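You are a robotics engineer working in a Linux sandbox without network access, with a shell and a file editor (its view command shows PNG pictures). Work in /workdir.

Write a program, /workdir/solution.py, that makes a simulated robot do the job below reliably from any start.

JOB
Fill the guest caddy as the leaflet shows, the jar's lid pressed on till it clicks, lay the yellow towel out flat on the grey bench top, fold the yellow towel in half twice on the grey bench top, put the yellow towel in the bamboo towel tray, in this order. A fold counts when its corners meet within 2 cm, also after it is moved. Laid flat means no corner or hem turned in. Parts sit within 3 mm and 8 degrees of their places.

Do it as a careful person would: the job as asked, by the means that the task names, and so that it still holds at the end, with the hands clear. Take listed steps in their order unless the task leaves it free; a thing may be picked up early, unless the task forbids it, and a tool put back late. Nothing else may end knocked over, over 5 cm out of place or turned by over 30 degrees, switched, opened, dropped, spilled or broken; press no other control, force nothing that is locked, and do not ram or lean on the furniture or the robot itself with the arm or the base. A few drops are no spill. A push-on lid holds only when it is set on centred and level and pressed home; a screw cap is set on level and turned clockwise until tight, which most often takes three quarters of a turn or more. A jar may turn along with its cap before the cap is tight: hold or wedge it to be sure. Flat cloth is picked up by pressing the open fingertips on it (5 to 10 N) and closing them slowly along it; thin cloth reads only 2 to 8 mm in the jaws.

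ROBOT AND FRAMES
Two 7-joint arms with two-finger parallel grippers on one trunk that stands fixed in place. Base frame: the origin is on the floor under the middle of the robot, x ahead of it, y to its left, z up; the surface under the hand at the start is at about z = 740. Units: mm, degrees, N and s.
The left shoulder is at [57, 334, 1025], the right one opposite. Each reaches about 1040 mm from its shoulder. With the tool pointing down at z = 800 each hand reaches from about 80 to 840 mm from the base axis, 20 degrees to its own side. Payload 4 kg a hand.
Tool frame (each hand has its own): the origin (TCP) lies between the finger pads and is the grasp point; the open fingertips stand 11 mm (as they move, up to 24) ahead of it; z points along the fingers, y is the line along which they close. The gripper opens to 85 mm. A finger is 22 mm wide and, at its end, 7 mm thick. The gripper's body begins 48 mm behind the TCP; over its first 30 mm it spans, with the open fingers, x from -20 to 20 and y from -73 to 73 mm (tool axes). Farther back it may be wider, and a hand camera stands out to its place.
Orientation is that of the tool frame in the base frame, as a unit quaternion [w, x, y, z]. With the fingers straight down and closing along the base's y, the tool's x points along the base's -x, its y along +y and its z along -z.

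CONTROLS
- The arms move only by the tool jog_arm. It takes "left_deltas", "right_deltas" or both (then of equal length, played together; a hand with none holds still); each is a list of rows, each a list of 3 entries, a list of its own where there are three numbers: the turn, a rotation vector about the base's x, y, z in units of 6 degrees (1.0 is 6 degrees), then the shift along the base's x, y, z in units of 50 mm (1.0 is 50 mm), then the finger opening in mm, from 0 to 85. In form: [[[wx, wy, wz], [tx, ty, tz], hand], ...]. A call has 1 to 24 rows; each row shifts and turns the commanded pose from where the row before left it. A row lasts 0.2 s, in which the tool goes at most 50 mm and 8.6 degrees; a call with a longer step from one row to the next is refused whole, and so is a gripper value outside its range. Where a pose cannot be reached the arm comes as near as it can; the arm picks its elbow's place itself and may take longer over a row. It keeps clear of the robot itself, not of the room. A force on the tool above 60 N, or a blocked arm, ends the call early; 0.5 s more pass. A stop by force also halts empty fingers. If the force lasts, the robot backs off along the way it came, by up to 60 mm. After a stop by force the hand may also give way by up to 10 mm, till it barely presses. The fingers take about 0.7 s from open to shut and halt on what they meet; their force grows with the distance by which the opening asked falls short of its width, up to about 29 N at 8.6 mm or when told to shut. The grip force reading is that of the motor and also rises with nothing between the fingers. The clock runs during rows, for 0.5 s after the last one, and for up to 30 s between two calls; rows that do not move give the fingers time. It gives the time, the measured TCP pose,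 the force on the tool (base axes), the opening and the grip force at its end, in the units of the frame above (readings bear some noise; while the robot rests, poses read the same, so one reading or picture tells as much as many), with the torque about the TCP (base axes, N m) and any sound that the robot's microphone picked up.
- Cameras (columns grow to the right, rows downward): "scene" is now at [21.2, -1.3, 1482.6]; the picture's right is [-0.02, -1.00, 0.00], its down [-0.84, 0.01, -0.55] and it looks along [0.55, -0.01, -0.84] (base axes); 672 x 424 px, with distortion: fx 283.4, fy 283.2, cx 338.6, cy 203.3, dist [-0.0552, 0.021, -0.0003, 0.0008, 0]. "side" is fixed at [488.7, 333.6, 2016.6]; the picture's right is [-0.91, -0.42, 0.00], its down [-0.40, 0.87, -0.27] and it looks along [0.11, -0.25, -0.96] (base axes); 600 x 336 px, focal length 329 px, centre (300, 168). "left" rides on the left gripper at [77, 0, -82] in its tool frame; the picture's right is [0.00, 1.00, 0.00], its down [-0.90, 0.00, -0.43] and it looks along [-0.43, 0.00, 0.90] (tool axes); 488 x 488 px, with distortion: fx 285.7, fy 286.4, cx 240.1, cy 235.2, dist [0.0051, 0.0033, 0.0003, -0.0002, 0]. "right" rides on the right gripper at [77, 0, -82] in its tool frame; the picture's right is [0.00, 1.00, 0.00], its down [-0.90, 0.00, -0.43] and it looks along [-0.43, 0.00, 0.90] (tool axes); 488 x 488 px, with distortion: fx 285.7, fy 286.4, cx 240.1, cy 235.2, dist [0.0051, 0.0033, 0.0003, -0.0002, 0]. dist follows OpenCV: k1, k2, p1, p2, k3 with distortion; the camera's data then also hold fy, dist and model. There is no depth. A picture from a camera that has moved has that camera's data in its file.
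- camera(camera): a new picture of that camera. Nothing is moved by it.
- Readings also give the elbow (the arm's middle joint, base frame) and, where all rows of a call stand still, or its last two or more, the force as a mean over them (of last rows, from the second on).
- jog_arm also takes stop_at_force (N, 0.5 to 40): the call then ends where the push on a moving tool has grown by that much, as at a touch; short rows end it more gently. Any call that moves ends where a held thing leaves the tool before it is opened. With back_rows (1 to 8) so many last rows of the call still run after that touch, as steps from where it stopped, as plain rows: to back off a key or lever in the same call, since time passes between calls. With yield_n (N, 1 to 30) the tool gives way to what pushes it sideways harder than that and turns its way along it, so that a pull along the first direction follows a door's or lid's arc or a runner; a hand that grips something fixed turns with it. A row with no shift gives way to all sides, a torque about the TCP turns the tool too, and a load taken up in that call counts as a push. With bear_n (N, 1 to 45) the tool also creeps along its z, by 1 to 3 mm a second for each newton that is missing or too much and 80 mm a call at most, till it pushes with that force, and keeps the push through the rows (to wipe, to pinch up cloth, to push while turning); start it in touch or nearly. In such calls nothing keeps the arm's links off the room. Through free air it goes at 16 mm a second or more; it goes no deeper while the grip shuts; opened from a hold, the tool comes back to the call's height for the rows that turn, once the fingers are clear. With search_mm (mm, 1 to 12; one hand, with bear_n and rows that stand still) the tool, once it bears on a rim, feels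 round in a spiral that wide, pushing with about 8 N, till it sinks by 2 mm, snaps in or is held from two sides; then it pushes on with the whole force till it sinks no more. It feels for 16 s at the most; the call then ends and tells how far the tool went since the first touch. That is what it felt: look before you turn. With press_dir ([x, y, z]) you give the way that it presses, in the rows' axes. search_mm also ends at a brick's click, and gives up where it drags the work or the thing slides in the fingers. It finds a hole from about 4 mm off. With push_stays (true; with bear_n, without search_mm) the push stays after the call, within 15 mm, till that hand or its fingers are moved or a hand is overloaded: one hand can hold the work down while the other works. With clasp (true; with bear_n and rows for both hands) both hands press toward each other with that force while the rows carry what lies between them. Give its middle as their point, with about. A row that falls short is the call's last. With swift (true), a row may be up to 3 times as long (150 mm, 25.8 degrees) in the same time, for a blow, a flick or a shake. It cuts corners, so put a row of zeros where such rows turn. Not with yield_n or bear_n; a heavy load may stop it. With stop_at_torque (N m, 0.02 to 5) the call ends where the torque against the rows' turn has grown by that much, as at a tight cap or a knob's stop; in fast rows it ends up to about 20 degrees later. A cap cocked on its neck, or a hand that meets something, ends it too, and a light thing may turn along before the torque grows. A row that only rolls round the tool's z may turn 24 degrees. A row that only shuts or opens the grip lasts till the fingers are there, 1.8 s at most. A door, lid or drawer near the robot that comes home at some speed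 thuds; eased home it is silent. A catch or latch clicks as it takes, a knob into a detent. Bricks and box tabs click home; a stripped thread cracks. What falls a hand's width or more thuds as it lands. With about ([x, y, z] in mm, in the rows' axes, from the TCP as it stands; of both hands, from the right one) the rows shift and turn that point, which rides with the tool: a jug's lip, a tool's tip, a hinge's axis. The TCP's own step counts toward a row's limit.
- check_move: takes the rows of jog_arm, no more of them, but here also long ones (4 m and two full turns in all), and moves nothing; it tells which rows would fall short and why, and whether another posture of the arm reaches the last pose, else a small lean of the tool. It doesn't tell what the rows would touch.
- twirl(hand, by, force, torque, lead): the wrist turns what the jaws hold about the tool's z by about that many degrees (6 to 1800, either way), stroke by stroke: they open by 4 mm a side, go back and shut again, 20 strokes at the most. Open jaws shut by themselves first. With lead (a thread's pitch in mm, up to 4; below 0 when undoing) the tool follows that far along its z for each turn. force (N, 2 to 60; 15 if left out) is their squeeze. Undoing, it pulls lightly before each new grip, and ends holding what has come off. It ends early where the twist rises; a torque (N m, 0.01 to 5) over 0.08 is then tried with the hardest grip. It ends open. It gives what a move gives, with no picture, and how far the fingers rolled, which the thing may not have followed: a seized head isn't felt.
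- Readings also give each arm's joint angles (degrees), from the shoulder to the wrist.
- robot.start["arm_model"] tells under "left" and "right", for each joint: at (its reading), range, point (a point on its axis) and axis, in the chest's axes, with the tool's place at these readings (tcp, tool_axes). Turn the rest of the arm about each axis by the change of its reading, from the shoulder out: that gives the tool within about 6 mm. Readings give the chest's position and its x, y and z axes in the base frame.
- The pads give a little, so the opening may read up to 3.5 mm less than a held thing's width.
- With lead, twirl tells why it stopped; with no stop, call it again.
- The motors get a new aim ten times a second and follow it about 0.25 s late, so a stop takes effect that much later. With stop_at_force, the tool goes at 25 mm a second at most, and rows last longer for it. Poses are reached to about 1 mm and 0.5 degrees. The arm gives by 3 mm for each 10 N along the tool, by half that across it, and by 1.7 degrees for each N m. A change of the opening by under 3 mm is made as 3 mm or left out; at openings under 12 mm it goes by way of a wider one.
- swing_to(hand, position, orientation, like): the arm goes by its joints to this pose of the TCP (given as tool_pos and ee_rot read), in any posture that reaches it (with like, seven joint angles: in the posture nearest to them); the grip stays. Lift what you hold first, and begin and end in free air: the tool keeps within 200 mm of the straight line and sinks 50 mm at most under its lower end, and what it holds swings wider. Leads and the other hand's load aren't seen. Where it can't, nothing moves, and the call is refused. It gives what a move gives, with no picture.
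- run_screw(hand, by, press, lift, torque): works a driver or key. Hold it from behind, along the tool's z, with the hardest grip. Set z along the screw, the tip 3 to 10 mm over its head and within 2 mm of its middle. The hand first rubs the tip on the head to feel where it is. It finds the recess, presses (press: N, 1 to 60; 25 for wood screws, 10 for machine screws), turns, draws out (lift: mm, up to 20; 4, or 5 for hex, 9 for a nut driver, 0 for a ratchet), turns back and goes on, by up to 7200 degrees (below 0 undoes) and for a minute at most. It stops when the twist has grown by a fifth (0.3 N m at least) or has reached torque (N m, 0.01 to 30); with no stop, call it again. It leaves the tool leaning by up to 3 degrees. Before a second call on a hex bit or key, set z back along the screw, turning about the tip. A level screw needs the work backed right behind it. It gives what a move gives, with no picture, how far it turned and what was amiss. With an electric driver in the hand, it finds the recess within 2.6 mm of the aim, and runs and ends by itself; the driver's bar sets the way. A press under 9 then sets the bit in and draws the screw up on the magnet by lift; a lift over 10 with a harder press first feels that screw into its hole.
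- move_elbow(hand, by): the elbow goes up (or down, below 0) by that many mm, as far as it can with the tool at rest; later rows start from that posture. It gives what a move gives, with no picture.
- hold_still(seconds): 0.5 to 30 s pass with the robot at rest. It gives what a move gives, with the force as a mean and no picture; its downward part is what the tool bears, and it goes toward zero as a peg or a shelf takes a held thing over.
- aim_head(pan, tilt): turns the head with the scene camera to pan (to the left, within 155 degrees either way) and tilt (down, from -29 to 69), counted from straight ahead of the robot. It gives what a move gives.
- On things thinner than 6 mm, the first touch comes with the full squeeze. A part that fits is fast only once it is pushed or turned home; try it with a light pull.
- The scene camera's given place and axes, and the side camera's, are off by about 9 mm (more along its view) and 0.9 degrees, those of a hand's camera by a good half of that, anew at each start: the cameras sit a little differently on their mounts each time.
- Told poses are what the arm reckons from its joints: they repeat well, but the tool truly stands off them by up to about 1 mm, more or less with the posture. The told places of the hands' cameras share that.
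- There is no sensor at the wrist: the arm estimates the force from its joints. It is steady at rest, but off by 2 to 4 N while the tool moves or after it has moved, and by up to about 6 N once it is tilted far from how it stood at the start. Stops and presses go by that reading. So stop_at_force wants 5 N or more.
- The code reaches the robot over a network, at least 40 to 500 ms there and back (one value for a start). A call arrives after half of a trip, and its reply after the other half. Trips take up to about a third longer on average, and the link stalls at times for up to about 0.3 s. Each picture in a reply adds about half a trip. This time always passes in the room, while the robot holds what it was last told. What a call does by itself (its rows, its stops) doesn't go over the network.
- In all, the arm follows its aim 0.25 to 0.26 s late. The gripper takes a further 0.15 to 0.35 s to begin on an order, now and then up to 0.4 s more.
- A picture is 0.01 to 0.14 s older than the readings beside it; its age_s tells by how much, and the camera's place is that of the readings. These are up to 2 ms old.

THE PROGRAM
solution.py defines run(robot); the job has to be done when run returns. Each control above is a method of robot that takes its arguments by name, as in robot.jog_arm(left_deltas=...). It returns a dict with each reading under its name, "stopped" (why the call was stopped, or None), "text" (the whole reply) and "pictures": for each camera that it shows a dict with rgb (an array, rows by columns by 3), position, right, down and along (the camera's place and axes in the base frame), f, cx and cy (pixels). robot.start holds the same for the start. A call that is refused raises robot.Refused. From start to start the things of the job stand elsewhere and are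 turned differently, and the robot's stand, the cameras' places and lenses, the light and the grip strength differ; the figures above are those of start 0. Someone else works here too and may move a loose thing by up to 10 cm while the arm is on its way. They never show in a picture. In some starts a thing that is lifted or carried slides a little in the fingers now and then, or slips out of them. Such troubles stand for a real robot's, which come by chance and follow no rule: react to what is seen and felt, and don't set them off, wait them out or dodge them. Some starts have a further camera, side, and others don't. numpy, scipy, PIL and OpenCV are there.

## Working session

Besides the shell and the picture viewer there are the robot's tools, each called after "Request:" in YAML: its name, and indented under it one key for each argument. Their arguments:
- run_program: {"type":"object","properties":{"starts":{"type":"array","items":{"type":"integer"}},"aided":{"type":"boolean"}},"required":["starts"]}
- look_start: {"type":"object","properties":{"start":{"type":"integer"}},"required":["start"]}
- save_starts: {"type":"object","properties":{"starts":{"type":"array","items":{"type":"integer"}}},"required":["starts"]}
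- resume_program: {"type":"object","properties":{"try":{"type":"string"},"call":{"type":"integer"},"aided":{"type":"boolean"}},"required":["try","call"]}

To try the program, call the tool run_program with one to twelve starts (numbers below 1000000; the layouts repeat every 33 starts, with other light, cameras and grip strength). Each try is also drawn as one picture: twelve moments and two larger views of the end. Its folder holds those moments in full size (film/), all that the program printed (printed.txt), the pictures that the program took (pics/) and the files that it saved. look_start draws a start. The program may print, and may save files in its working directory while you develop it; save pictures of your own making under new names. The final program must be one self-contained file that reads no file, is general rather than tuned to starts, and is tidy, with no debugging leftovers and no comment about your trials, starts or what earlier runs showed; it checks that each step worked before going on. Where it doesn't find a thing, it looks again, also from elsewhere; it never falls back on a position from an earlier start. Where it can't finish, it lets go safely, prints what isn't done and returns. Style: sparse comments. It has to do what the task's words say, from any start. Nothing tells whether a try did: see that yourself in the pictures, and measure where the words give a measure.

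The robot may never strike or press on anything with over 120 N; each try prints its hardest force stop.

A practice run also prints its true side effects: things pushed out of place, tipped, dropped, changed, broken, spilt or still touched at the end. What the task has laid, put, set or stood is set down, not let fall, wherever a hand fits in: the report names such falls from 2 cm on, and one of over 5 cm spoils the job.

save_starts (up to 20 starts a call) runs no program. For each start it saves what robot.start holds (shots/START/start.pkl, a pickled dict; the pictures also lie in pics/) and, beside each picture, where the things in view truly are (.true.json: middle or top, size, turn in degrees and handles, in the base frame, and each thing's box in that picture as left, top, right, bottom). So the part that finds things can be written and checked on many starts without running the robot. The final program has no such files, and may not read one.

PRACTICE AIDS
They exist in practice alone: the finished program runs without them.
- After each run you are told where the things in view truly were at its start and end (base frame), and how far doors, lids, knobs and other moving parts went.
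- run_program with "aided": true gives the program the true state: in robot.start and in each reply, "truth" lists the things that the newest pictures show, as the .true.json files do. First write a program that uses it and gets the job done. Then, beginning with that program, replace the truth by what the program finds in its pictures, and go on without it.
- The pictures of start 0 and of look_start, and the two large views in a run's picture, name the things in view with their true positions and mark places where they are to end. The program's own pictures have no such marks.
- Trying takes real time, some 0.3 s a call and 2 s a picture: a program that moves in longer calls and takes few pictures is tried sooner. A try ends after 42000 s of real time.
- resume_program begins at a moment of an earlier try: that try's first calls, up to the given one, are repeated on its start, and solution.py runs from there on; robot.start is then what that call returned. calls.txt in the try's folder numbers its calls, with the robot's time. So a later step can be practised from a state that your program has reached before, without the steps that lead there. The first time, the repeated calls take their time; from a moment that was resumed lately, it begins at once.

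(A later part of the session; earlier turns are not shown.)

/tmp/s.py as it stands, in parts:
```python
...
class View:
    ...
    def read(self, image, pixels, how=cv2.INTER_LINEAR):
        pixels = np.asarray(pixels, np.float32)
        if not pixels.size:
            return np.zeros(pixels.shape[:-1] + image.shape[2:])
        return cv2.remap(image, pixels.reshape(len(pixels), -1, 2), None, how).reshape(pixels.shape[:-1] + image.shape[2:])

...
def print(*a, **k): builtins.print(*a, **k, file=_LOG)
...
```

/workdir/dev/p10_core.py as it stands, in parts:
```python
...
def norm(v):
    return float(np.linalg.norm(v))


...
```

```bash
cd /workdir; tail -32 runs/076_start1025/log.txt | cut -c1-230; for s in 1031 1034 1053; do echo == $s; grep -E '^  > (quad|Trouble|tip|peaks|blunt)|SCORE' runs/076_start$s/log.txt | cut -c1-170; done
```

```text
  > shortfall 15
#119 swing t=335.3 w=2517  r [ 631.8 -454.9 1052.3] j[-26  45 -40  46  28  96 138] F[-0.3  0.4 -2.4] o85.2  
#120 camera right ('[[443, -17, 743], [438, -14, 759], [443, 0, 752], [441, 0, 743]]', 0.28, 776.0)
#121 jog_a t=338.2 w=2527  r [ 487.4 -123.8 1210.4] j[  0  22 -37  53   8 100  58] F[-0.8 -0.4 -1.7] o85.2  
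#122 camera right ('[[443, -17, 743], [438, -14, 759], [443, 0, 752], [441, 0, 743]]', 0.28, 776.0)
  > tray towel tray [ 628.7 -450.   754. ] yaw -0.2 q 0.78 0.70 0.92 err [-1.3  0.   8. ] tilt None |
  > plan 0.0 [('right', -90, 0, 72, array([ 480.2, -115.9]))]
#123 jog_a t=342.6 w=2542  r [ 480.6 -115.8  912.3] j[ 11  32 -24  93  14  58  15] F[ 0.4  0.1 -2.4] o72.4  
#124 jog_a t=344.4 w=2549  r [ 479.8 -115.9  781.4] j[ 15  43 -18 100  20  39  11] F[-0.8 -1.5 -0.8] o72.4  
#125 jog_a t=346.2 w=2571 {'bear_n': 7, 'press_dir': [0, 0, -1]} r [ 480.8 -116.1  767.6] j[ 15  45 -18 101  20  37  10] F[-1.5 -2.3  7.5] o73.2  
#126 jog_a t=350.1 w=2639 {'bear_n': 5, 'press_dir': [0, 0, -1]} r [ 628.4 -220.1  768.1] j[ -4  57 -28  75  29  55  59] F[-1.8  1.4  4.9] o73.2  
#127 jog_a t=351.3 w=2654  r [ 628.9 -221.9  847.2] j[ -4  51 -31  72  26  64  61] F[ 0.  -0.9 -1.6] o72.4 stopped in row 3 (right hand): the held thing left the tool; the commanded pose is now the measured one 
Traceback (most recent call last):
  File "solution.py", line 2201, in run
    try: f(robot)
         ~^^^^^^^
  File "solution.py", line 2289, in run
    t=TowelWork(w.rig,w.caddy); persist(t.prepare,2); t.stow(persist(t.fold,4,t.let_go))
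                                                      ~~~~~~^^^^^^^^^^^^^^^^^^^^^^^^^^^^
  File "solution.py", line 2318, in stow
    w.slide(R,start,quad.yaw,[(start+t*(goal-start),quad.yaw+t*(T.yaw-quad.yaw)) for t in (.25,.5,.75,1)],16)
    ~~~~~~~^^^^^^^^^^^^^^^^^^^^^^^^^^^^^^^^^^^^^^^^^^^^^^^^^^^^^^^^^^^^^^^^^^^^^^^^^^^^^^^^^^^^^^^^^^^^^^^^^^
  File "solution.py", line 1737, in slide
    self.withdraw(hand)
    ~~~~~~~~~~~~~^^^^^^
  File "solution.py", line 1715, in withdraw
    self.rig.move({hand: [hand.pose.shifted(30 * Z), hand.eased(hand.pose.shifted(HOVER * Z))] for hand in hands}, roughly=True)
    ~~~~~~~~~~~~~^^^^^^^^^^^^^^^^^^^^^^^^^^^^^^^^^^^^^^^^^^^^^^^^^^^^^^^^^^^^^^^^^^^^^^^^^^^^^^^^^^^^^^^^^^^^^^^^^^^^^^^^^^^^^^^
  File "solution.py", line 477, in move
    raise Trouble(self.stopped)
<run_path>.Trouble: stopped in row 3 (right hand): the held thing left the tool; the commanded pose is now the measured one

== 1031
  > quad [[745, -34], [610, 36], [512, -193], [611, -191]] [1, 1, 1, 0] 22 [240.  45. 293.  88.] [133.  57.] -16 0.27
  > tip (array([298. ,   3.2]), 84, 444)
  > peaks [array([ 225.4, -129.4])]
  > quad [[699, -9], [354, -88], [318, -302], [683, -300]] [0, 0, 1, 1] 43 [38. 77. 27.  2.] [ 27. -22.] 6 0.75
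  > tip (array([339.5,  16.8]), 89, 460)
  > peaks [array([ 229.1, -135.6])]
  > quad [[699, -9], [306, -20], [322, -316], [717, -291]] [0, 1, 1, 1] 11 [-1. -3. -4. 12.] [25. -6.] 3 0.99
  > quad [[629, -13], [237, -6], [238, -301], [635, -298]] [0, 1, 1, 1] 7 [ 0. -1. -5.  8.] [-52.  -1.] 0 1.0
  > quad [[640, -20], [262, -12], [244, -296], [623, -320]] [1, 1, 0, 1] 15 [14.  9. 12. -7.] [-44.  -9.] -2 0.95
  > quad [[730, -2], [333, -16], [343, -308], [737, -302]] [1, 1, 1, 1] 4 [-6.  2. -2. -6.] [49. -4.] 1 1.03
SCORE flat t 399.8 open 1.0 top 747.0 spread 495 pairs [294, 295] [[731, -7, 745], [734, -302, 745], [339, -309, 743], [333, -15, 745]]
SCORE fold1 t 458.8 open 0.52 top 759.0 spread 308 pairs [12, 14] [[437, -3, 743], [274, -251, 743], [272, -239, 750], [436, 11, 750]]
SCORE fold2 t 498.8 open 0.28 top 771.0 spread 23 pairs [6, 14] [[436, -2, 743], [422, -7, 771], [429, 13, 753], [435, 12, 749]]
SCORE slid t 525.2 open 0.27 top 772.0 spread 25 pairs [5, 15] [[544, -152, 743], [536, -165, 772], [530, -142, 753], [535, -140, 749]]
== 1034
  > quad [[738, -76], [625, 9], [486, -194], [588, -205]] [1, 0, 1, 0] 25 [250.  48. 289.  96.] [120.  21.] -24 0.26
  > tip (array([283.3,  23. ]), 45, 468)
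  > peaks [array([ 239.8, -117.2])]
  > quad [[707, 9], [335, -60], [317, -279], [715, -283]] [1, 0, 1, 1] 54 [14. 74. -6.  2.] [ 29. -16.] 5 0.95
  > quad [[640, 43], [254, 19], [227, -206], [619, -247]] [1, 0, 1, 1] 52 [ 5. 67. -2.  2.] [-54.  39.] -1 0.98
  > quad [[685, 7], [319, 15], [319, -280], [679, -289]] [1, 1, 1, 1] 24 [26. -2. 32. -2.] [11.  0.] -1 0.97
  > quad [[606, 7], [241, 12], [241, -288], [609, -280]] [1, 1, 1, 0] 25 [26. -6. 24.  7.] [-66.  -0.] 0 0.98
  > quad [[638, 28], [245, 1], [265, -288], [655, -269]] [1, 1, 1, 1] 5 [-2.  4.  1. -4.] [-39.   5.] 3 1.01
SCORE flat t 370.9 open 1.0 top 749.0 spread 491 pairs [290, 297] [[639, 31, 744], [657, -265, 743], [267, -289, 744], [246, 0, 743]]
SCORE fold1 t 425.6 open 0.53 top 758.0 spread 308 pairs [10, 18] [[447, -9, 743], [276, -252, 745], [280, -243, 749], [441, 8, 747]]
SCORE fold2 t 471.6 open 0.27 top 773.0 spread 17 pairs [5, 8] [[441, -11, 743], [433, -9, 764], [434, 0, 753], [435, 5, 747]]
SCORE slid t 507.1 open 0.27 top 773.0 spread 17 pairs [5, 9] [[272, -380, 743], [263, -383, 764], [260, -375, 753], [258, -370, 747]]
== 1053
  > quad [[730, 51], [597, 98], [520, -132], [572, -144]] [1, 1, 1, 0] 44 [251.  51. 338.  42.] [109.  32.] -18 0.27
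  > tip (array([339.9, 110.1]), 91, 450)
  > peaks [array([ 225.6, -135.2])]
  > quad [[704, 81], [354, 73], [327, -224], [725, -199]] [0, 1, 1, 1] 44 [42. -4. -7. 13.] [32. -4.] 3 0.89
  > quad [[647, 89], [250, 85], [250, -212], [647, -209]] [1, 1, 1, 1] 4 [-4. -3. -5. -5.] [-47.   2.] 1 1.03
SCORE flat t 258.3 open 1.0 top 747.0 spread 497 pairs [296, 297] [[645, 89, 743], [647, -207, 743], [249, -212, 743], [251, 85, 744]]
SCORE fold1 t 352.5 open 0.52 top 760.0 spread 309 pairs [11, 13] [[440, 98, 743], [277, -151, 744], [289, -146, 750], [448, 106, 750]]
SCORE fold2 t 395.1 open 0.28 top 771.0 spread 19 pairs [3, 9] [[432, 96, 743], [424, 93, 760], [438, 106, 756], [440, 104, 750]]
SCORE slid t 419.8 open 0.28 top 771.0 spread 20 pairs [2, 9] [[531, -51, 743], [526, -58, 760], [531, -39, 756], [533, -40, 750]]
SCORE tray t 483.9 open 0.24 top 777.0 spread 16 pairs [3, 4] [[511, -263, 749], [508, -266, 765], [512, -252, 762], [515, -252, 756]]
```

```bash
cd /workdir; for s in 1025 1031 1037 1039 1047 1053; do echo == $s; sed -n '/SCORE slid/,$p' runs/076_start$s/log.txt | grep -E 'pinched|plan|jog' | head -12 | cut -c1-190; done
```

```text
== 1025
== 1031
  > plan 0.0 [('right', 90, 0, 66, array([ 633.4, -268.5]))]
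#192 jog_a t=529.6 w=4449  r [ 633.2 -272.6  903.7] j[ -7  44 -14  70   0  67  -4] F[ 1.1 -0.3  0. ] o66.5  
#193 jog_a t=532.2 w=4461  r [ 633.6 -273.1  775. ] j[ -7  53 -13  78   1  50  -2] F[1.1 0.2 0.4] o66.5  
#194 jog_a t=533.6 w=4475 {'bear_n': 10.0, 'press_dir': [0, 0, -1]} r [ 634.1 -273.   765. ] j[ -7  54 -13  78   1  48  -1] F[-0.3 -0.6  3.8] o66.8  
#195 jog_a t=537.2 w=4540 {'bear_n': 10.0, 'press_dir': [0, 0, -1]} r [ 637.5 -246.   773.7] j[ -4  53 -13  77   1  48  -4] F[ 2.6 -2.3 11.5] o15.6  
  > pinched [15.6]
LAY pinched  -9+11 +7, -14 +9+11,  -8-14+30, S25 L1 [-83 296 743] top 806.0 tray [ 630. -450.] -90.0
#197 jog_a t=540.6 w=4598  r [ 633.5 -362.2  846.7] j[-7 47 -7 73  6 61  0] F[ 0.5  0.9 -1. ] o14.8  
    self.call("jog_arm", **{key: value[first:first + 24] for key, value in rows.items()}, **options)
== 1037
  > plan 0.0 [('right', 90, 0, 66, array([ 631.4, -269.9]))]
#144 jog_a t=401.7 w=3110  r [ 631.6 -274.   903.7] j[  0  42  -1  71 -10  67   4] F[ 0.8 -0.5 -0.9] o66.4  
#145 jog_a t=403.6 w=3120  r [ 631.9 -273.2  773.5] j[  0  52  -2  78 -11  50   7] F[-0.6 -0.9  0.3] o66.4  
#146 jog_a t=404.9 w=3139 {'bear_n': 10.0, 'press_dir': [0, 0, -1]} r [ 632.3 -273.7  763.9] j[  0  53  -2  78 -11  49   8] F[-1.7 -1.   4.4] o66.8  
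#147 jog_a t=408.0 w=3197 {'bear_n': 10.0, 'press_dir': [0, 0, -1]} r [ 634.7 -247.   773.6] j[  2  52  -1  78 -11  49   5] F[ 0.6 -3.6 11.8] o13.2  
  > pinched [13.2]
LAY pinched -11+12 +0, -20 +2 +9,  -7 -3+17, S20 L1 [-84 290 743] top 789.0 tray [ 630. -450.] -90.0
#149 jog_a t=411.3 w=3263  r [ 632.1 -362.7  846.5] j[-1 46  5 74 -4 60  6] F[-0.6  0.9 -1.6] o10.7  
#151 jog_a t=414.3 w=3321  r [ 636.2 -463.5  797.8] j[ 6 52 17 77  9 50 -1] F[0.5 0.6 0.3] o10.7  
#153 jog_a t=416.7 w=3361  r [ 635.8 -493.3  797.8] j[ 3 53 17 77  9 50  1] F[1.7 1.9 0.5] o65.9  
#154 jog_a t=418.2 w=3367  r [ 635.  -493.6  927.6] j[ 3 43 17 69 10 66  6] F[ 1.   0.5 -0.5] o65.9  
#155 jog_a t=422.5 w=3380  r [ 625.3 -441.2 1039.7] j[-21  48 -25  39  14 102 145] F[-1.  -1.4  0.2] o84.8  
== 1039
  > plan 0.0 [('right', 90, 0, 66, array([ 679.1, -374. ]))]
#125 jog_a t=348.8 w=2994  r [ 678.8 -378.1  903.9] j[-18  52 -22  54   8  76   1] F[ 1.1 -0.2  0.4] o66.4  
#126 jog_a t=351.4 w=3010  r [ 678.7 -378.6  774.6] j[-18  60 -22  63  11  60   1] F[0.6 0.2 0.1] o66.4  
#127 jog_a t=352.7 w=3025 {'bear_n': 10.0, 'press_dir': [0, 0, -1]} r [ 679.7 -378.9  765. ] j[-19  61 -22  63  11  59   1] F[ 0.2 -0.4  4.5] o66.4  
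#128 jog_a t=357.8 w=3121 {'bear_n': 10.0, 'press_dir': [0, 0, -1]} r [ 683.6 -350.7  773.5] j[-16  60 -21  64  11  58  -2] F[ 0.1 -3.1 15.6] o16.8  
  > pinched [16.8]
LAY pinched  -4+10 +5,  -2+11+11,  -6 -5+16, S16 L1 [-89 299 743] top 786.0 tray [ 680. -550.] -90.0
#130 jog_a t=361.0 w=3187  r [ 676.3 -464.9  841.9] j[-19  56 -16  57  14  70   4] F[-0.2  0.4  0.2] o9.7  
#132 jog_a t=364.1 w=3250  r [ 678.5 -564.5  798.4] j[-14  59  -4  60  27  60  -2] F[2.2 0.7 1.3] o9.2  
#134 jog_a t=366.8 w=3298  r [ 678.5 -594.2  797.2] j[-17  60  -6  58  28  60   0] F[0.8 1.6 0. ] o66.8  
#135 jog_a t=368.3 w=3305  r [ 678.6 -592.9  926.5] j[-17  52  -7  50  25  75   7] F[ 0.5  0.7 -2.7] o66.8  
#136 jog_a t=372.6 w=3319  r [ 664.1 -539.2 1040.3] j[-31  52 -43  33  30  98 149] F[ 1.3 -1.4 -0.8] o85.3  
== 1047
  > plan 0.0 [('right', 90, 0, 66, array([ 625.3, -220.1]))]
#128 jog_a t=380.1 w=2995  r [ 624.4 -224.1  902.8] j[ 4 42 -3 72 -8 65 -4] F[-0.2 -0.8 -0.5] o66.5  
#129 jog_a t=382.8 w=3012  r [ 626.3 -224.6  775.2] j[ 3 52 -4 79 -9 48  0] F[ 1.  -0.8  0. ] o66.5  
#130 jog_a t=384.2 w=3030 {'bear_n': 10.0, 'press_dir': [0, 0, -1]} r [ 626.  -224.5  764.6] j[ 3 53 -4 80 -9 47  0] F[ 0.2 -1.2  4. ] o66.5  
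#131 jog_a t=387.4 w=3088 {'bear_n': 10.0, 'press_dir': [0, 0, -1]} r [ 629.1 -197.1  773.3] j[ 6 52 -3 78 -9 48 -3] F[ 0.3 -4.7 11.7] o12.8  
  > pinched [12.8]
LAY pinched  -3+12 +5,  +2+14+11,  +1 +1+17, S14 L1 [-93 300 743] top 786.0 tray [ 630. -400.] -90.0
#133 jog_a t=390.9 w=3165  r [ 626.3 -313.3  847.4] j[ 3 45  3 76 -2 59  0] F[ 0.6  0.2 -0.2] o9.2  
#135 jog_a t=395.0 w=3252  r [ 629.6 -413.6  797.6] j[10 52 15 79 11 52 -8] F[-0.2 -0.1  1.7] o9.2  
#137 jog_a t=398.3 w=3310  r [ 629.3 -441.9  798.2] j[ 7 52 14 78 11 51 -5] F[0.6 0.  0.2] o66.5  
#138 jog_a t=399.9 w=3316  r [ 628.9 -442.3  927.5] j[ 7 42 14 71 11 67  0] F[-0.3 -0.6 -0.1] o66.5  
#139 jog_a t=404.4 w=3329  r [ 618.9 -390.2 1038.4] j[-19  45 -28  45  14  99 139] F[ 0.6 -1.9  0.2] o85.2  
== 1053
  > plan 0.0 [('right', 90, 0, 66, array([ 622.4, -169.9]))]
#134 jog_a t=424.4 w=3069  r [ 622.  -174.5  902.7] j[ 16  42  10  72 -18  66  -2] F[ 0.1 -0.1  1. ] o66.0  
#135 jog_a t=426.4 w=3079  r [ 622.6 -172.8  772.8] j[ 14  52   7  78 -20  50   2] F[-0.4 -1.1  2.2] o66.0  
#136 jog_a t=427.8 w=3099 {'bear_n': 10.0, 'press_dir': [0, 0, -1]} r [ 622.  -173.1  767.1] j[ 14  53   7  79 -20  49   2] F[-0.4 -1.7  4.4] o66.5  
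#137 jog_a t=431.4 w=3171 {'bear_n': 10.0, 'press_dir': [0, 0, -1]} r [ 625.2 -145.8  774.1] j[ 17  53   7  77 -20  50  -1] F[-1.6 -4.1 11.7] o13.6  
  > pinched [13.6]
LAY pinched  +2+11 +6,  -1+12+12,  -4 -6+17, S18 L1 [-102  296  743] top 785.0 tray [ 630. -350.] -90.0
#139 jog_a t=435.0 w=3244  r [ 626.8 -264.3  847.8] j[ 14  46  14  75 -11  61   1] F[-1.9  0.4 -0.5] o12.8  
#141 jog_a t=438.5 w=3309  r [ 629.1 -364.   797.9] j[20 53 24 79  1 52 -5] F[0.2 0.5 1.4] o12.4  
#143 jog_a t=440.9 w=3352  r [ 628.2 -393.   797.8] j[17 52 24 79  2 51 -3] F[-0.5 -1.6  1.4] o66.0  
#144 jog_a t=442.5 w=3358  r [ 628.4 -393.1  928.5] j[18 43 26 72  2 68  1] F[-1.2 -0.9  0.4] o66.0  
#145 jog_a t=447.0 w=3371  r [ 618.2 -341.  1039.7] j[-11  42 -18  48   6  97 138] F[-0.2  0.1  0.5] o85.2  
```

```bash
cd /workdir; cat > dev/t60.py <<'E'
import re,sys,glob,numpy as np
np.set_printoptions(precision=1,suppress=True,linewidth=200)
def lst(l): return np.array(eval(l[l.rindex('[['):]),float)
rows=[]
for run in sys.argv[1:]:
  for d in sorted(glob.glob(f'runs/{run}_*')):
    L=open(d+'/log.txt').read().split('\n')
    for i,l in enumerate(L):
        if not l.startswith('SCORE flat'): continue
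        q=[x for x in L[:i] if x.startswith('  > quad')][-1]; Q=np.array(eval(q[q.index('[['):q.index(']]')+2]),float)
        T=lst(l); ix=[np.linalg.norm(T[:,:2]-p,axis=1).argmin() for p in Q]; T=T[ix]
        rest=L[i+1:]; j=next((k for k,x in enumerate(rest) if x.startswith('SCORE flat')),len(rest)); rest=rest[:j]
        offs=[[float(v) for v in re.findall(r'[-+]\d+\.\d',x)[:6]] for x in rest if x.startswith('OFFS')]
        f1=[x for x in rest if x.startswith('SCORE fold1')]; f2=[x for x in rest if x.startswith('SCORE fold2')]
        pin=[x for x in rest if x.startswith('  > pinched')]
        plan=[x for x in rest if x.startswith('  > plan')]
        sh=[x.split()[-1] for x in rest if x.startswith('  > shortfall')]
        if not f1: continue
        f=lst(f1[0])[ix]; ac=(f[0]-f[3])[:2]; ac/=np.linalg.norm(ac); A=np.array([[ac[1],-ac[0]],ac])
        l1,r1=A@(f[1]-f[0])[:2],A@(f[2]-f[3])[:2]
        eL=(Q[:2]-T[:2,:2]).mean(0); eR=(Q[2:]-T[2:,:2]).mean(0)
        s=f'{d[5:8]} {d[14:]:>5} errL {eL} errR {eR} L {l1} R {r1} mean {(l1[0]+r1[0])/2:.1f} {pin[0][11:]}'
        if f2:
            g=lst(f2[0])[ix]; s+=' | '+' '.join('%+3.0f%+3.0f,'%tuple(A@(p-g[0])[:2]) for p in g[1:])+' z%d'%(g[3,2]-g[0,2])+' S%2.0f'%max(np.linalg.norm((a-b)[:2]) for a in g for b in g)+' sh %s'%(sh[0] if sh else '')
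        print(s); rows.append((eL[0],eR[0],l1[0],r1[0]))
R=np.array(rows); print(np.corrcoef(R.T).round(2)*100, R.mean(0),R.std(0))
E
python3 dev/t60.py 075 076; sed -n '/def move(self, goals/,/^    def /p' dev/p10_core.py | head -70
```

```text
075  1000 errL [ 1.5 -2.5] errR [ 2.5 -4. ] L [-5.2 14.9] R [-7.4 14.5] mean -6.3  [3.6, 7.3] |  -5+15, -10 +5,  -5 +1, z17 S16 sh 10
075  1003 errL [1. 0.] errR [-1.5 -1. ] L [-42.4   2.8] R [-28.8   3.1] mean -35.6  [6.0, 7.6] | -42 +3, -48 +6, +13-71, z42 S98 sh 109
075  1006 errL [-1.5  2. ] errR [ 1. -1.] L [-8.6  4.8] R [7.4 6.8] mean -0.6  [4.0, 3.5] |  -9 +6, -10 +9, -16-10, z18 S19 sh 14
075  1012 errL [1. 0.] errR [-1.5 -4.5] L [-11.   -1.9] R [ 3.4 -1.2] mean -3.8  [8.2, 7.3] | -12 -1,  -8 +4, -12-19, z16 S23 sh 19
075  1021 errL [-0.5 -1.5] errR [-3.  -3.5] L [-9.3  8.2] R [-2.6  9.1] mean -6.0  [8.4, 8.7] |  -9 +8,  -8 +8,  -6-13, z17 S21 sh 18
075   991 errL [0.5 1.5] errR [3.5 5. ] L [ 1.2 16.4] R [-4.6 16.1] mean -1.7  [7.5, 5.5] |  +1+17,  -7+13,  -6 +8, z21 S17 sh 0
075   992 errL [-1.  2.] errR [-0.5  1. ] L [-6.6 12.4] R [ 2.5 11. ] mean -2.1  [6.7, 6.4] |  -7+12,  -6+15,  -8 -0, z16 S16 sh 11
075   994 errL [-4.5 -1.5] errR [-3.5 -6. ] L [-6.5 15.2] R [-10.7  15.8] mean -8.6  [3.6, 4.4] |  -8+13, -11 +7,  +5 -3, z21 S20 sh 19
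075   995 errL [0.5 1. ] errR [-1. -2.] L [-2.3  7.9] R [-2.3  7.9] mean -2.3  [7.6, 7.6] |  -1 +8,  -2+12,  -1 -5, z17 S17 sh 13
075   997 errL [0.5 0.5] errR [ 0.5 -0.5] L [-2.5 15. ] R [-4.4 12.6] mean -3.4  [6.6, 8.0] |  -3+14,  -4+15,  -3 -2, z22 S17 sh 15
075   999 errL [-1.  -0.5] errR [-1.5 -2. ] L [-3.2 13.6] R [ 1.  12.8] mean -1.1  [4.1, 7.1] |  -2+13,  -2 +1,  -6 -3, z25 S17 sh 15
076  1025 errL [-2.5  1. ] errR [-3.5 -0.5] L [-11.7  11.3] R [-9.5 11.7] mean -10.6  [6.4, 6.4] | -11+13, -10+14,  -6 -0, z16 S17 sh 15
076  1026 errL [2.  0.5] errR [ 1.5 -3. ] L [-15.   9.] R [-8.5  5. ] mean -11.7  [6.5, 5.6] | -14+10, -16+11, -10-10, z15 S21 sh 18
076  1028 errL [-0.5  0. ] errR [-1.   0.5] L [-14.2  10.5] R [-5.6 10.8] mean -9.9  [4.0, 3.7] | -15+11, -13+14, -10 -2, z16 S19 sh 13
076  1031 errL [-0.5  2. ] errR [3.5 0.5] L [-8.5 11.2] R [-8.3  8.9] mean -8.4  [6.0, 6.8] |  -9+11, -14 +9,  -9-12, z28 S23 sh 19
076  1034 errL [-1. -1.] errR [-2.  -1.5] L [-14.7  10.4] R [-1.9  9.7] mean -8.3  [3.5, 4.0] | -14+10, -12 +5,  -8 -3, z21 S17 sh 13
076  1037 errL [ 2.  -0.5] errR [ 2.  -0.5] L [-12.   12.4] R [-8.4 12.4] mean -10.2  [4.8, 4.4] | -11+13, -20 +2,  -8 -3, z18 S20 sh 9
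076  1039 errL [-2.  -0.5] errR [-3.5 -1.5] L [-3.3  9.9] R [-0.5  9.4] mean -1.9  [7.6, 3.6] |  -3+10,  -1+10,  -7 -5, z15 S16 sh 15
076  1040 errL [-1.  1.] errR [-1.5 -2. ] L [-10.2   7.5] R [0.9 5.6] mean -4.6  [8.4, 4.4] | -10 +7, -10 +9,  -9-10, z15 S19 sh 16
076  1044 errL [ 2.  -1.5] errR [ 2. -2.] L [-6.9  8.6] R [-1.1  8.9] mean -4.0  [6.5, 6.8] |  -7 +9, -13 +8, -15-11, z17 S22 sh 16
076  1047 errL [0.  0.5] errR [-0.5 -0.5] L [-2.7 11.4] R [-2.7 11.4] mean -2.7  [5.3, 5.6] |  -3+12,  +2+14,  +0 +1, z17 S14 sh 12
076  1050 errL [0.  1.5] errR [-1.  0.] L [-4.3 10.3] R [-2.1 10.6] mean -3.2  [8.3, 4.7] |  -5+10,  -3+11,  -6 -4, z17 S15 sh 14
076  1053 errL [0.5 0. ] errR [ 0.5 -1. ] L [ 2.3 11.1] R [ 7.3 10.8] mean 4.8  [4.1, 6.8] |  +2+11,  -0+12,  -5 -7, z17 S19 sh 15
[[100.  64. -13.  -9.]
 [ 64. 100.  19.   3.]
 [-13.  19. 100.  73.]
 [ -9.   3.  73. 100.]] [-0.2 -0.4 -8.6 -3.8] [1.5 2.1 8.6 7.2]
```

```bash
cd /workdir; sed -n '/^class Rig/,$p' dev/p10_core.py; cat dev/p90_main.py; grep -c 'held thing left' runs/07[0-6]_*/log.txt | grep -v ':0'; grep -h 'held thing left' runs/07[0-6]_*/log.txt | cut -c1-200 | head -20
```

```text
class Rig:
    """The robot, with its newest readings."""

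    def __init__(self, robot):
        self.robot = robot
        self.state = dict(robot.start)
        self.stopped, self.sounds = None, []
        self.hands = self.left, self.right = Hand(self, "left"), Hand(self, "right")
        self.views = [View(picture) for name, picture in self.state["pictures"].items() if name not in ("left", "right")]
        self.bench, self.obstacles = find_bench(self.views), []

    def leave_walls(self):
        for hand in self.hands:
            if self.bench.room(hand.pose.p) < 120:
                hand.shift(hand.side * Y * (self.bench.room(hand.pose.p) - 120))

    def resurvey(self, views):
        self.views += views
        self.bench = find_bench(self.views, self.bench)
        report("bench", vars(self.bench))

    def call(self, control, **arguments):
        try:
            reply = getattr(self.robot, control)(**arguments)
        except self.robot.Refused as refusal:
            raise Trouble(f"{control} was refused: {refusal}") from refusal
        self.state.update(reply)
        self.stopped = reply.get("stopped")
        if reply.get("heard"):
            self.sounds.append(str(reply["heard"]))
        return reply

    def picture(self, camera):
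        return self.call("camera", camera=camera)["pictures"][camera]

    def wait(self, seconds):
        self.call("hold_still", seconds=seconds)

    def other(self, hand):
        return self.left if hand is self.right else self.right

    def play(self, tracks, **options):
        """Plays a list of (pose, opening) for each hand, one entry to a row."""
        rows = {}
        for hand, track in tracks.items():
            before = [hand.pose] + [pose for pose, _ in track]
            rows[f"{hand.name}_deltas"] = [
                [(rotvec(b.R @ a.R.T) / 6).tolist(), ((b.p - a.p) / 50).tolist(), float(np.clip(opening, 0, 85))]
                for a, (b, opening) in zip(before, track)]
            hand.grip = float(track[-1][1])
        for first in range(0, len(track), 24):
            self.call("jog_arm", **{key: value[first:first + 24] for key, value in rows.items()}, **options)
            if self.stopped:
                break

    def move(self, paths, step=40.0, angle=8.0, may_stop=False, roughly=False, **options):
        """Moves the hands together, in straight lines through equally many poses."""
        paths = {hand: [hand.pose, *path] for hand, path in paths.items()}
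        legs = [max(path[i].steps_to(path[i + 1], step, angle) for path in paths.values())
                for i in range(len(next(iter(paths.values()))) - 1)]
        marks = np.cumsum([0, *np.maximum(legs, 1e-6)])

        def pose_at(hand, time):
            t = np.interp(time, marks, np.arange(len(marks)))
            i = min(int(t), len(legs) - 1)
            return paths[hand][i].blend(paths[hand][i + 1], t - i)

        # Rows that ask for fast joints make the arm throw its elbow outward, so they are shortened.
        times = np.linspace(0, marks[-1], int(np.ceil(marks[-1])) + 1)
        effort = np.ones(len(times) - 1)
        for hand in paths:
            track = [hand.joints]
            for time in times[1:]:
                track.append(hand.chain.settle(track[-1], pose_at(hand, time), 5)[0])
            effort = np.maximum(effort, np.abs(np.diff(track, axis=0)).max(1) / JOINT_STEP)
        spent = np.cumsum([0, *np.minimum(effort, 4)])
        times = np.interp(np.linspace(0, spent[-1], int(np.ceil(spent[-1] - 1e-6)) + 1)[1:], spent, times)
        self.play({hand: [(pose_at(hand, time), hand.grip) for time in times] for hand in paths}, **options)
        if self.stopped and not may_stop and "stop_at_force" not in options:
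            raise Trouble(self.stopped)
        short = {hand: path[-1:] for hand, path in paths.items() if hand.pose.steps_to(path[-1], 15, 6) > 1}
        if short and not (self.stopped or roughly or "bear_n" in options):
            self.move(short, step, angle, may_stop, True, **options)
            for hand, (goal,) in short.items():
                if not self.stopped and hand.pose.steps_to(goal, 15, 6) > 1:
                    raise Trouble(f"the {hand.name} hand fell short of {goal.p.round()}")


class Bench:
    """The bench top, which has walls at its sides and back."""

    def __init__(self, front, left, z):
        self.front, self.left, self.z = front, left, z

    @property
    def right(self):
        return self.left - BENCH_WIDTH

    @property
    def middle(self):
        return self.left - BENCH_WIDTH / 2

    def at(self, x, y, height=0.0):
        return vec(self.front + x, self.middle + y, self.z + height)

    def room(self, points):
        """How far points are from the walls, and from whatever leans on the back one."""
        x, y, z = np.transpose(points)
        back = self.front + np.minimum(BENCH_DEPTH, 585 + 0.7 * (z - self.z))
        return np.minimum(BENCH_WIDTH / 2 - abs(y - self.middle), back - x)


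# ---------------------------------------------------------------- the job

def run(robot):
    rig, towel = Rig(robot), None
    undone = "filling the caddy, then laying out, folding and putting away the towel"
    try:
        rig.leave_walls()
        caddy = CaddyWork(rig)
        caddy.fill()
        undone = "laying out, folding and putting away the towel"
        towel = TowelWork(rig, caddy.caddy)
        persist(towel.prepare, 2)
        folded = persist(towel.fold, 4, towel.let_go)
        undone = "putting the towel in the tray"
        towel.stow(folded)
        print(f"All steps are done; the towel's top layer stops about {towel.shortfall:.0f} mm short of the corner.")
    except Exception as trouble:
        print(f"Not done: {undone} ({trouble}).")
        with contextlib.suppress(Trouble):
            if towel:
                towel.let_go()
            for hand in rig.hands:
                hand.park()
runs/073_start265/log.txt:4
runs/076_start1025/log.txt:2
#102 jog_a t=284.3 w=1795 {'bear_n': 10.0, 'press_dir': [0, 0, -1]} l [542.  -29.9 768. ] j[ 31  56 -11  71  10  54   8] F[0.4 0.2 4. ] o12.4 r [ 544.1 -291.7  768.4] j[-10  47 -23  98  26  40 103] F[
#103 jog_a t=286.7 w=1830 {'bear_n': 10.0, 'press_dir': [0, 0, -1]} l [542.9 -31.4 768. ] j[ 31  56 -11  71  11  53   8] F[0.7 0.5 3.9] o11.2 r [ 545.6 -291.7  768.5] j[-11  47 -23  98  26  40 103] F[
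#104 jog_a t=291.1 w=1882  l [387.6   2.7 972.5] j[ 19  51 -36  59   3 102  70] F[-2.2  0.   1.4] o4.0 r [ 294.3 -252.   965.2] j[-15  44 -18  96 -13 100  68] F[ 1.5 -2.2  1.3] o0.0 stopped in row 18 
  > Trouble stopped in row 18 (right hand): the held thing left the tool; the commanded pose is now the measured one
#127 jog_a t=351.3 w=2654  r [ 628.9 -221.9  847.2] j[ -4  51 -31  72  26  64  61] F[ 0.  -0.9 -1.6] o72.4 stopped in row 3 (right hand): the held thing left the tool; the commanded pose is now the me
<run_path>.Trouble: stopped in row 3 (right hand): the held thing left the tool; the commanded pose is now the measured one
```

```bash
cd /workdir; grep -h -A1 'in tray' runs/075_*/log.txt | cut -c1-200 | head -24; grep -n 'BAMBOO =\|^CADDY =\|FULL_CADDY =' -A4 dev/p30_parts.py dev/p35_caddy.py dev/p2*.py | cut -c1-220 | head -40; grep -n 'def shortfall' -A28 dev/p40_outline.py; grep -n 'def quad' -A32 dev/p40_outline.py
```

```text
  > in tray [-97.2 -72. ] [123.8 106.2]
SCORE tray t 475.3 open 0.27 top 778.0 spread 18 pairs [7, 8] [[550, -380, 749], [542, -379, 766], [543, -372, 760], [551, -363, 751]]
--
  > in tray [-95.  -92.5] [125.5  81.5]
SCORE tray t 982.0 open 0.27 top 780.0 spread 22 pairs [4, 9] [[592, -488, 749], [586, -496, 766], [595, -476, 762], [597, -480, 751]]
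--
  > in tray [-126.8 -102.6] [127.1 101.6]
SCORE tray t 551.4 open 0.26 top 775.0 spread 26 pairs [3, 12] [[524, -389, 749], [525, -403, 765], [535, -379, 762], [526, -387, 755]]
--
  > in tray [-100.1  -85.6] [107.5  78.6]
SCORE tray t 756.7 open 0.28 top 774.0 spread 22 pairs [1, 10] [[534, -435, 749], [531, -446, 766], [535, -424, 763], [535, -425, 755]]
--
  > in tray [-98.2 -81.4] [124.8  83.5]
SCORE tray t 487.9 open 0.27 top 779.0 spread 21 pairs [11, 11] [[544, -387, 749], [530, -382, 765], [536, -373, 760], [547, -370, 755]]
--
  > in tray [-106.1  -85.2] [106.5  81. ]
SCORE tray t 469.6 open 0.28 top 778.0 spread 21 pairs [3, 13] [[537, -390, 749], [524, -392, 765], [534, -374, 761], [535, -377, 754]]
--
  > in tray [-127.5 -101.4] [102.  101.1]
SCORE tray t 455.9 open 0.28 top 783.0 spread 29 pairs [8, 16] [[517, -393, 749], [536, -390, 770], [529, -376, 759], [534, -370, 755]]
--
  > in tray [-106.   -99.5] [108.8  76.4]
SCORE tray t 464.2 open 0.27 top 781.0 spread 22 pairs [4, 6] [[526, -394, 749], [525, -400, 766], [532, -379, 763], [533, -383, 756]]
--
dev/p30_parts.py:112:CADDY = Shape("caddy", 26.5, 0.6, [block((-85, 85), (-100, 100), (0, 14)), block((-85, 85), (-28, 100), (14, 26))],
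dev/p30_parts.py-113-              [frame(85, 64, 0.1, 26, 36), np.array([[-85, -28, 14], [-85, -100, 14], [85, -100, 14], [85, -28, 14.0]]),
dev/p30_parts.py-114-               frame(47, 31, 0.1, 14, -60), ring(24.6, 26, -40, 8), ring(25.6, 26, 40, 8),
dev/p30_parts.py-115-               *[ring(radius, 26, x, y) for x in (-60, -20, 20, 60) for radius, y in ((14.6, 70), (4.5, 92.5))]],
dev/p30_parts.py-116-              np.vstack([block((-75, -25, 25, 75), (-90, -65, -40), (14,)), block((-77, 0, 77), (-15, 15, 45), (26,)),
--
dev/p30_parts.py:118:FULL_CADDY = Shape("filled caddy", 0, 0, [block((-85, 85), (-100, 100), (0, 38)), block((-75, 75), (-18, 86), (38, 88))], [], None, 360)
dev/p30_parts.py:119:BAMBOO = Shape("towel tray", 36, 0.47, [np.vstack([frame(130 - inset, 105 - inset, 13 - inset, z) for inset, z in ((1, 1), (0, 4), (0, 24.5), (1, 27), (3.5, 28))])],
dev/p30_parts.py-120-               [frame(123.3, 98.3, 6, 26)], block((-118, -60, 0, 60, 118), (-92, -30, 30, 92), (20,)), 180, pales=True)
dev/p30_parts.py-121-
dev/p30_parts.py-122-UPRIGHT = np.array([5, 5, 0, 0, 0, 5.0])
dev/p30_parts.py-123-
148:    def shortfall(self, quad):
149-        """How far the top layer of the folded towel stops short of the near left corner."""
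150-        far, corner, right, _ = quad.points
151-        lines = (self.dark_lines(corner, far - corner, right - corner, (28, 48), 120, 6),
152-                 self.dark_lines(corner, right - corner, far - corner, (35, 55), 150, 6))
153-        return norm([np.flatnonzero(darkness > 0.035).max(initial=0) for darkness in lines])
154-
155-    def leaves(self, berth):
156-        """How far the upper leaf's right edge, a dark line, runs inside the lower one's, and whether its corner stands up."""
157-        rim = self.rim[~self.blind]
158-        x, y = ((rim - berth.p[:2]) @ berth.R[:2, :2]).T
159-        edge = (y < -60) & (np.abs(x - 60) < 25)
160-        if edge.sum() < 30:
161-            return None
162-        middle, along = fit_line(rim[edge][x[edge].argsort()])
163-        inward = vec(-along[1], along[0])
164-        x, y = ((rim - middle) @ np.c_[along, inward]).T
165-        lower, upper = x[np.abs(y) < 4].min(initial=0), x[np.abs(y - 18) < 22].min(initial=0)
166-        darkness = self.dark_lines(middle, along, inward, (lower + 6, lower + 36), 45, 4)
167-        return darkness.argmax() - 3.7 if darkness.max() > 0.05 else 1.0, lower - upper > 35
168-
169-    def span(self, yaw, depth=45):
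170-        """The left and the right end of the near side, each where the lines that enclose its corner meet."""
171-        axes = turn(Z, yaw)[:2, :2]
172-        x, y = (self.rim @ axes).T
173-        sides = y[x < x.min() + depth].max(), y[x < x.min() + depth].min()
174-        return [axes @ (x[np.abs(y - side) < depth].min(), side) for side in sides]
112:    def quad(self, yaw=0.0):
113-        box = cv2.boxPoints(cv2.minAreaRect(self.rim.astype(np.float32)))
114-        yaw += wrap(heading(box[1] - box[0]) - yaw, 90)
115-        points, corners = [], []
116-        for outward in yaw + np.array([45, 135, 225, 315]):
117-            tip = self.rim[(self.rim @ toward(outward)[:2]).argmax()]
118-            corner = next((c for c in self.corners if norm(c.p - tip) < 10 and abs(c.angle - 90) < 20), None)
119-            points.append(corner.p if corner else tip)
120-            corners.append(corner)
121-        polygon = np.float32(points)
122-        gap = max(abs(cv2.pointPolygonTest(polygon, tuple(p), True)) for p in self.rim[::4].tolist())
123-        return Quad(np.array(points), corners, np.inf if self.blind.any() else gap)
124-
125-    def short_hems(self):
126-        """Pairs of square corners with a short hem between them, which runs anticlockwise."""
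127-        square = [c for c in self.corners if abs(c.angle - 90) < 18]
128-        return [(a, b) for a, b in itertools.permutations(square, 2) if -30 < norm(b.p - a.p) - TOWEL_SHORT < 12
129-                and abs(wrap(heading(b.p - a.p) - a.inward + 45)) < 22 and abs(wrap(heading(a.p - b.p) - b.inward - 45)) < 22]
130-
131-    def dark_lines(self, origin, along, across, stretch, depth, width):
132-        """For each millimetre across, how much darker than its flanks a line along the stretch is."""
133-        points = origin + np.arange(*stretch)[:, None, None] * unit(along) + np.arange(depth)[:, None] * unit(across)
134-        cells = np.float32((points - self.grid.origin) / self.grid.cell)
135-        profile = gaussian_filter1d(cv2.remap(self.light, cells[..., ::-1], None, cv2.INTER_LINEAR).mean(0), width / 6)
136-        return (np.minimum(np.roll(profile, width), np.roll(profile, -width)) - profile)[:-width] * (np.arange(depth - width) >= width)
137-
138-    def face_down(self, quad):
139-        """Whether the weave's L-shaped line runs round the near left or the far right corner."""
140-        def darkness(i):
141-            long, short = quad.points[i ^ 1] - quad.points[i], quad.points[3 - i] - quad.points[i]
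142-            return (self.dark_lines(quad.points[i], short, long, (25, 95), 195, 12)[135:].max()
143-                    + self.dark_lines(quad.points[i], long, short, (100, 140), 145, 12)[90:].max())
144-
```

View /workdir/runs/076_start1047/film.png

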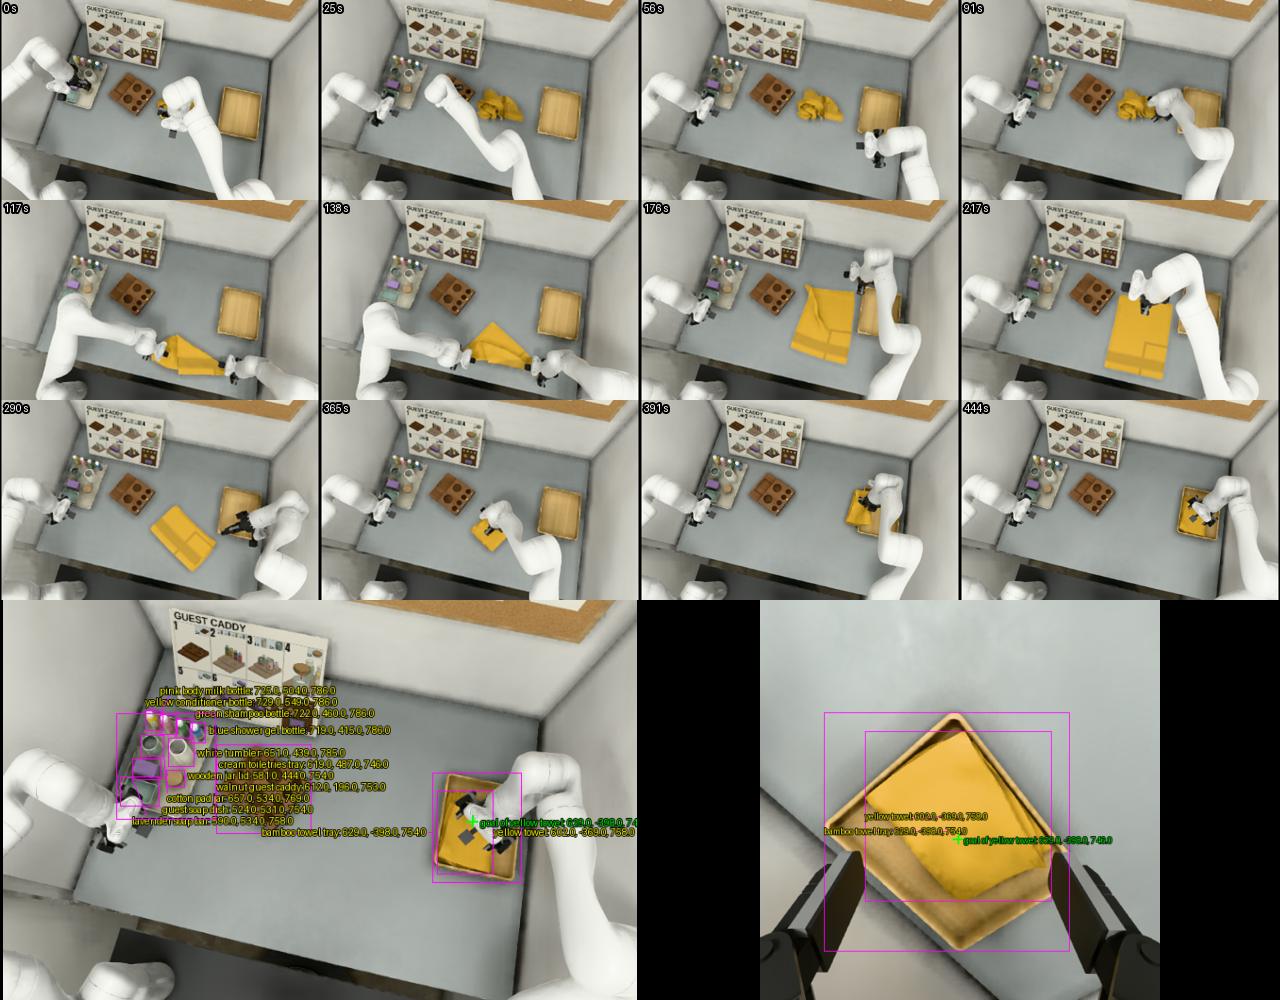

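```bash
cd /workdir; for r in 074 075; do for d in runs/${r}_*; do echo $d $(stat -c %y $d/solution.py | cut -c12-19) $(stat -c %y $d/printed.txt | cut -c12-19) $(stat -c %y $d/film.png | cut -c12-19) $(tail -1 $d/calls.txt | cut -c1-40); done; done; grep -h 'SCORE caddy' runs/075*/log.txt; grep -h -B1 'SCORE caddy' runs/075*/log.txt | head; for s in 1006 1021; do grep -B3 'SCORE caddy' runs/075_start$s/log.txt | grep -o 't=[0-9.]* w=[0-9]*'; done
```

```text
runs/074_start300 13:03:44 13:52:11 00:00:00 307 606.1 s camera
runs/074_start309 13:04:24 14:21:47 00:00:00 365 948.9 s camera
runs/074_start313 13:03:44 15:05:38 00:00:00 466 1153.7 s camera
runs/074_start314 13:03:44 13:59:44 00:00:00 342 773.5 s camera
runs/074_start321 13:04:23 14:00:46 00:00:00 300 722.0 s camera
runs/074_start322 13:03:44 13:51:52 00:00:00 312 622.7 s camera
runs/074_start324 13:04:24 14:16:25 00:00:00 416 1046.1 s jog_arm
runs/074_start325 13:03:42 13:43:04 00:00:00 306 600.5 s camera
runs/074_start326 13:04:22 14:15:43 00:00:00 377 949.2 s camera
runs/074_start327 13:04:24 14:03:40 00:00:00 341 835.9 s camera
runs/074_start328 13:03:44 14:18:34 00:00:00 561 1085.8 s camera
runs/074_start329 13:04:27 13:58:33 00:00:00 321 687.7 s camera
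runs/075_start1000 16:19:44 16:19:45 00:00:00 189 475.4 s camera
runs/075_start1003 16:19:44 17:38:57 00:00:00 211 582.3 s jog_arm
runs/075_start1006 16:18:36 16:18:37 00:00:00 457 982.0 s camera
runs/075_start1009 16:19:43 17:09:31 00:00:00 135 421.3 s jog_arm
runs/075_start1012 16:19:45 16:19:45 00:00:00 207 551.5 s camera
runs/075_start1021 16:18:33 16:18:33 00:00:00 372 756.8 s camera
runs/075_start991 16:18:37 16:18:37 00:00:00 188 488.1 s camera
runs/075_start992 16:18:38 16:18:38 00:00:00 186 469.8 s camera
runs/075_start994 16:19:41 16:19:42 00:00:00 184 455.9 s camera
runs/075_start995 16:18:37 16:18:38 00:00:00 185 464.2 s camera
runs/075_start997 16:18:36 16:18:36 00:00:00 185 523.6 s camera
runs/075_start999 16:19:45 16:19:45 00:00:00 180 489.5 s camera
SCORE caddy t 490.4 all in
SCORE caddy t 326.5 [('soap', array([2.3, 1.4, 1. ]), 0, 1.0)]
#270 camera left ('[[676, -97, 746], [591, -193, 759], [571, -324, 746], [766, -149, 763]]', 0.26, 799.0)
SCORE caddy t 490.4 all in
--
#203 camera left ('[[642, -73, 750], [616, -198, 746], [614, -325, 744], [716, -89, 775]]', 0.26, 803.0)
SCORE caddy t 326.5 [('soap', array([2.3, 1.4, 1. ]), 0, 1.0)]
```

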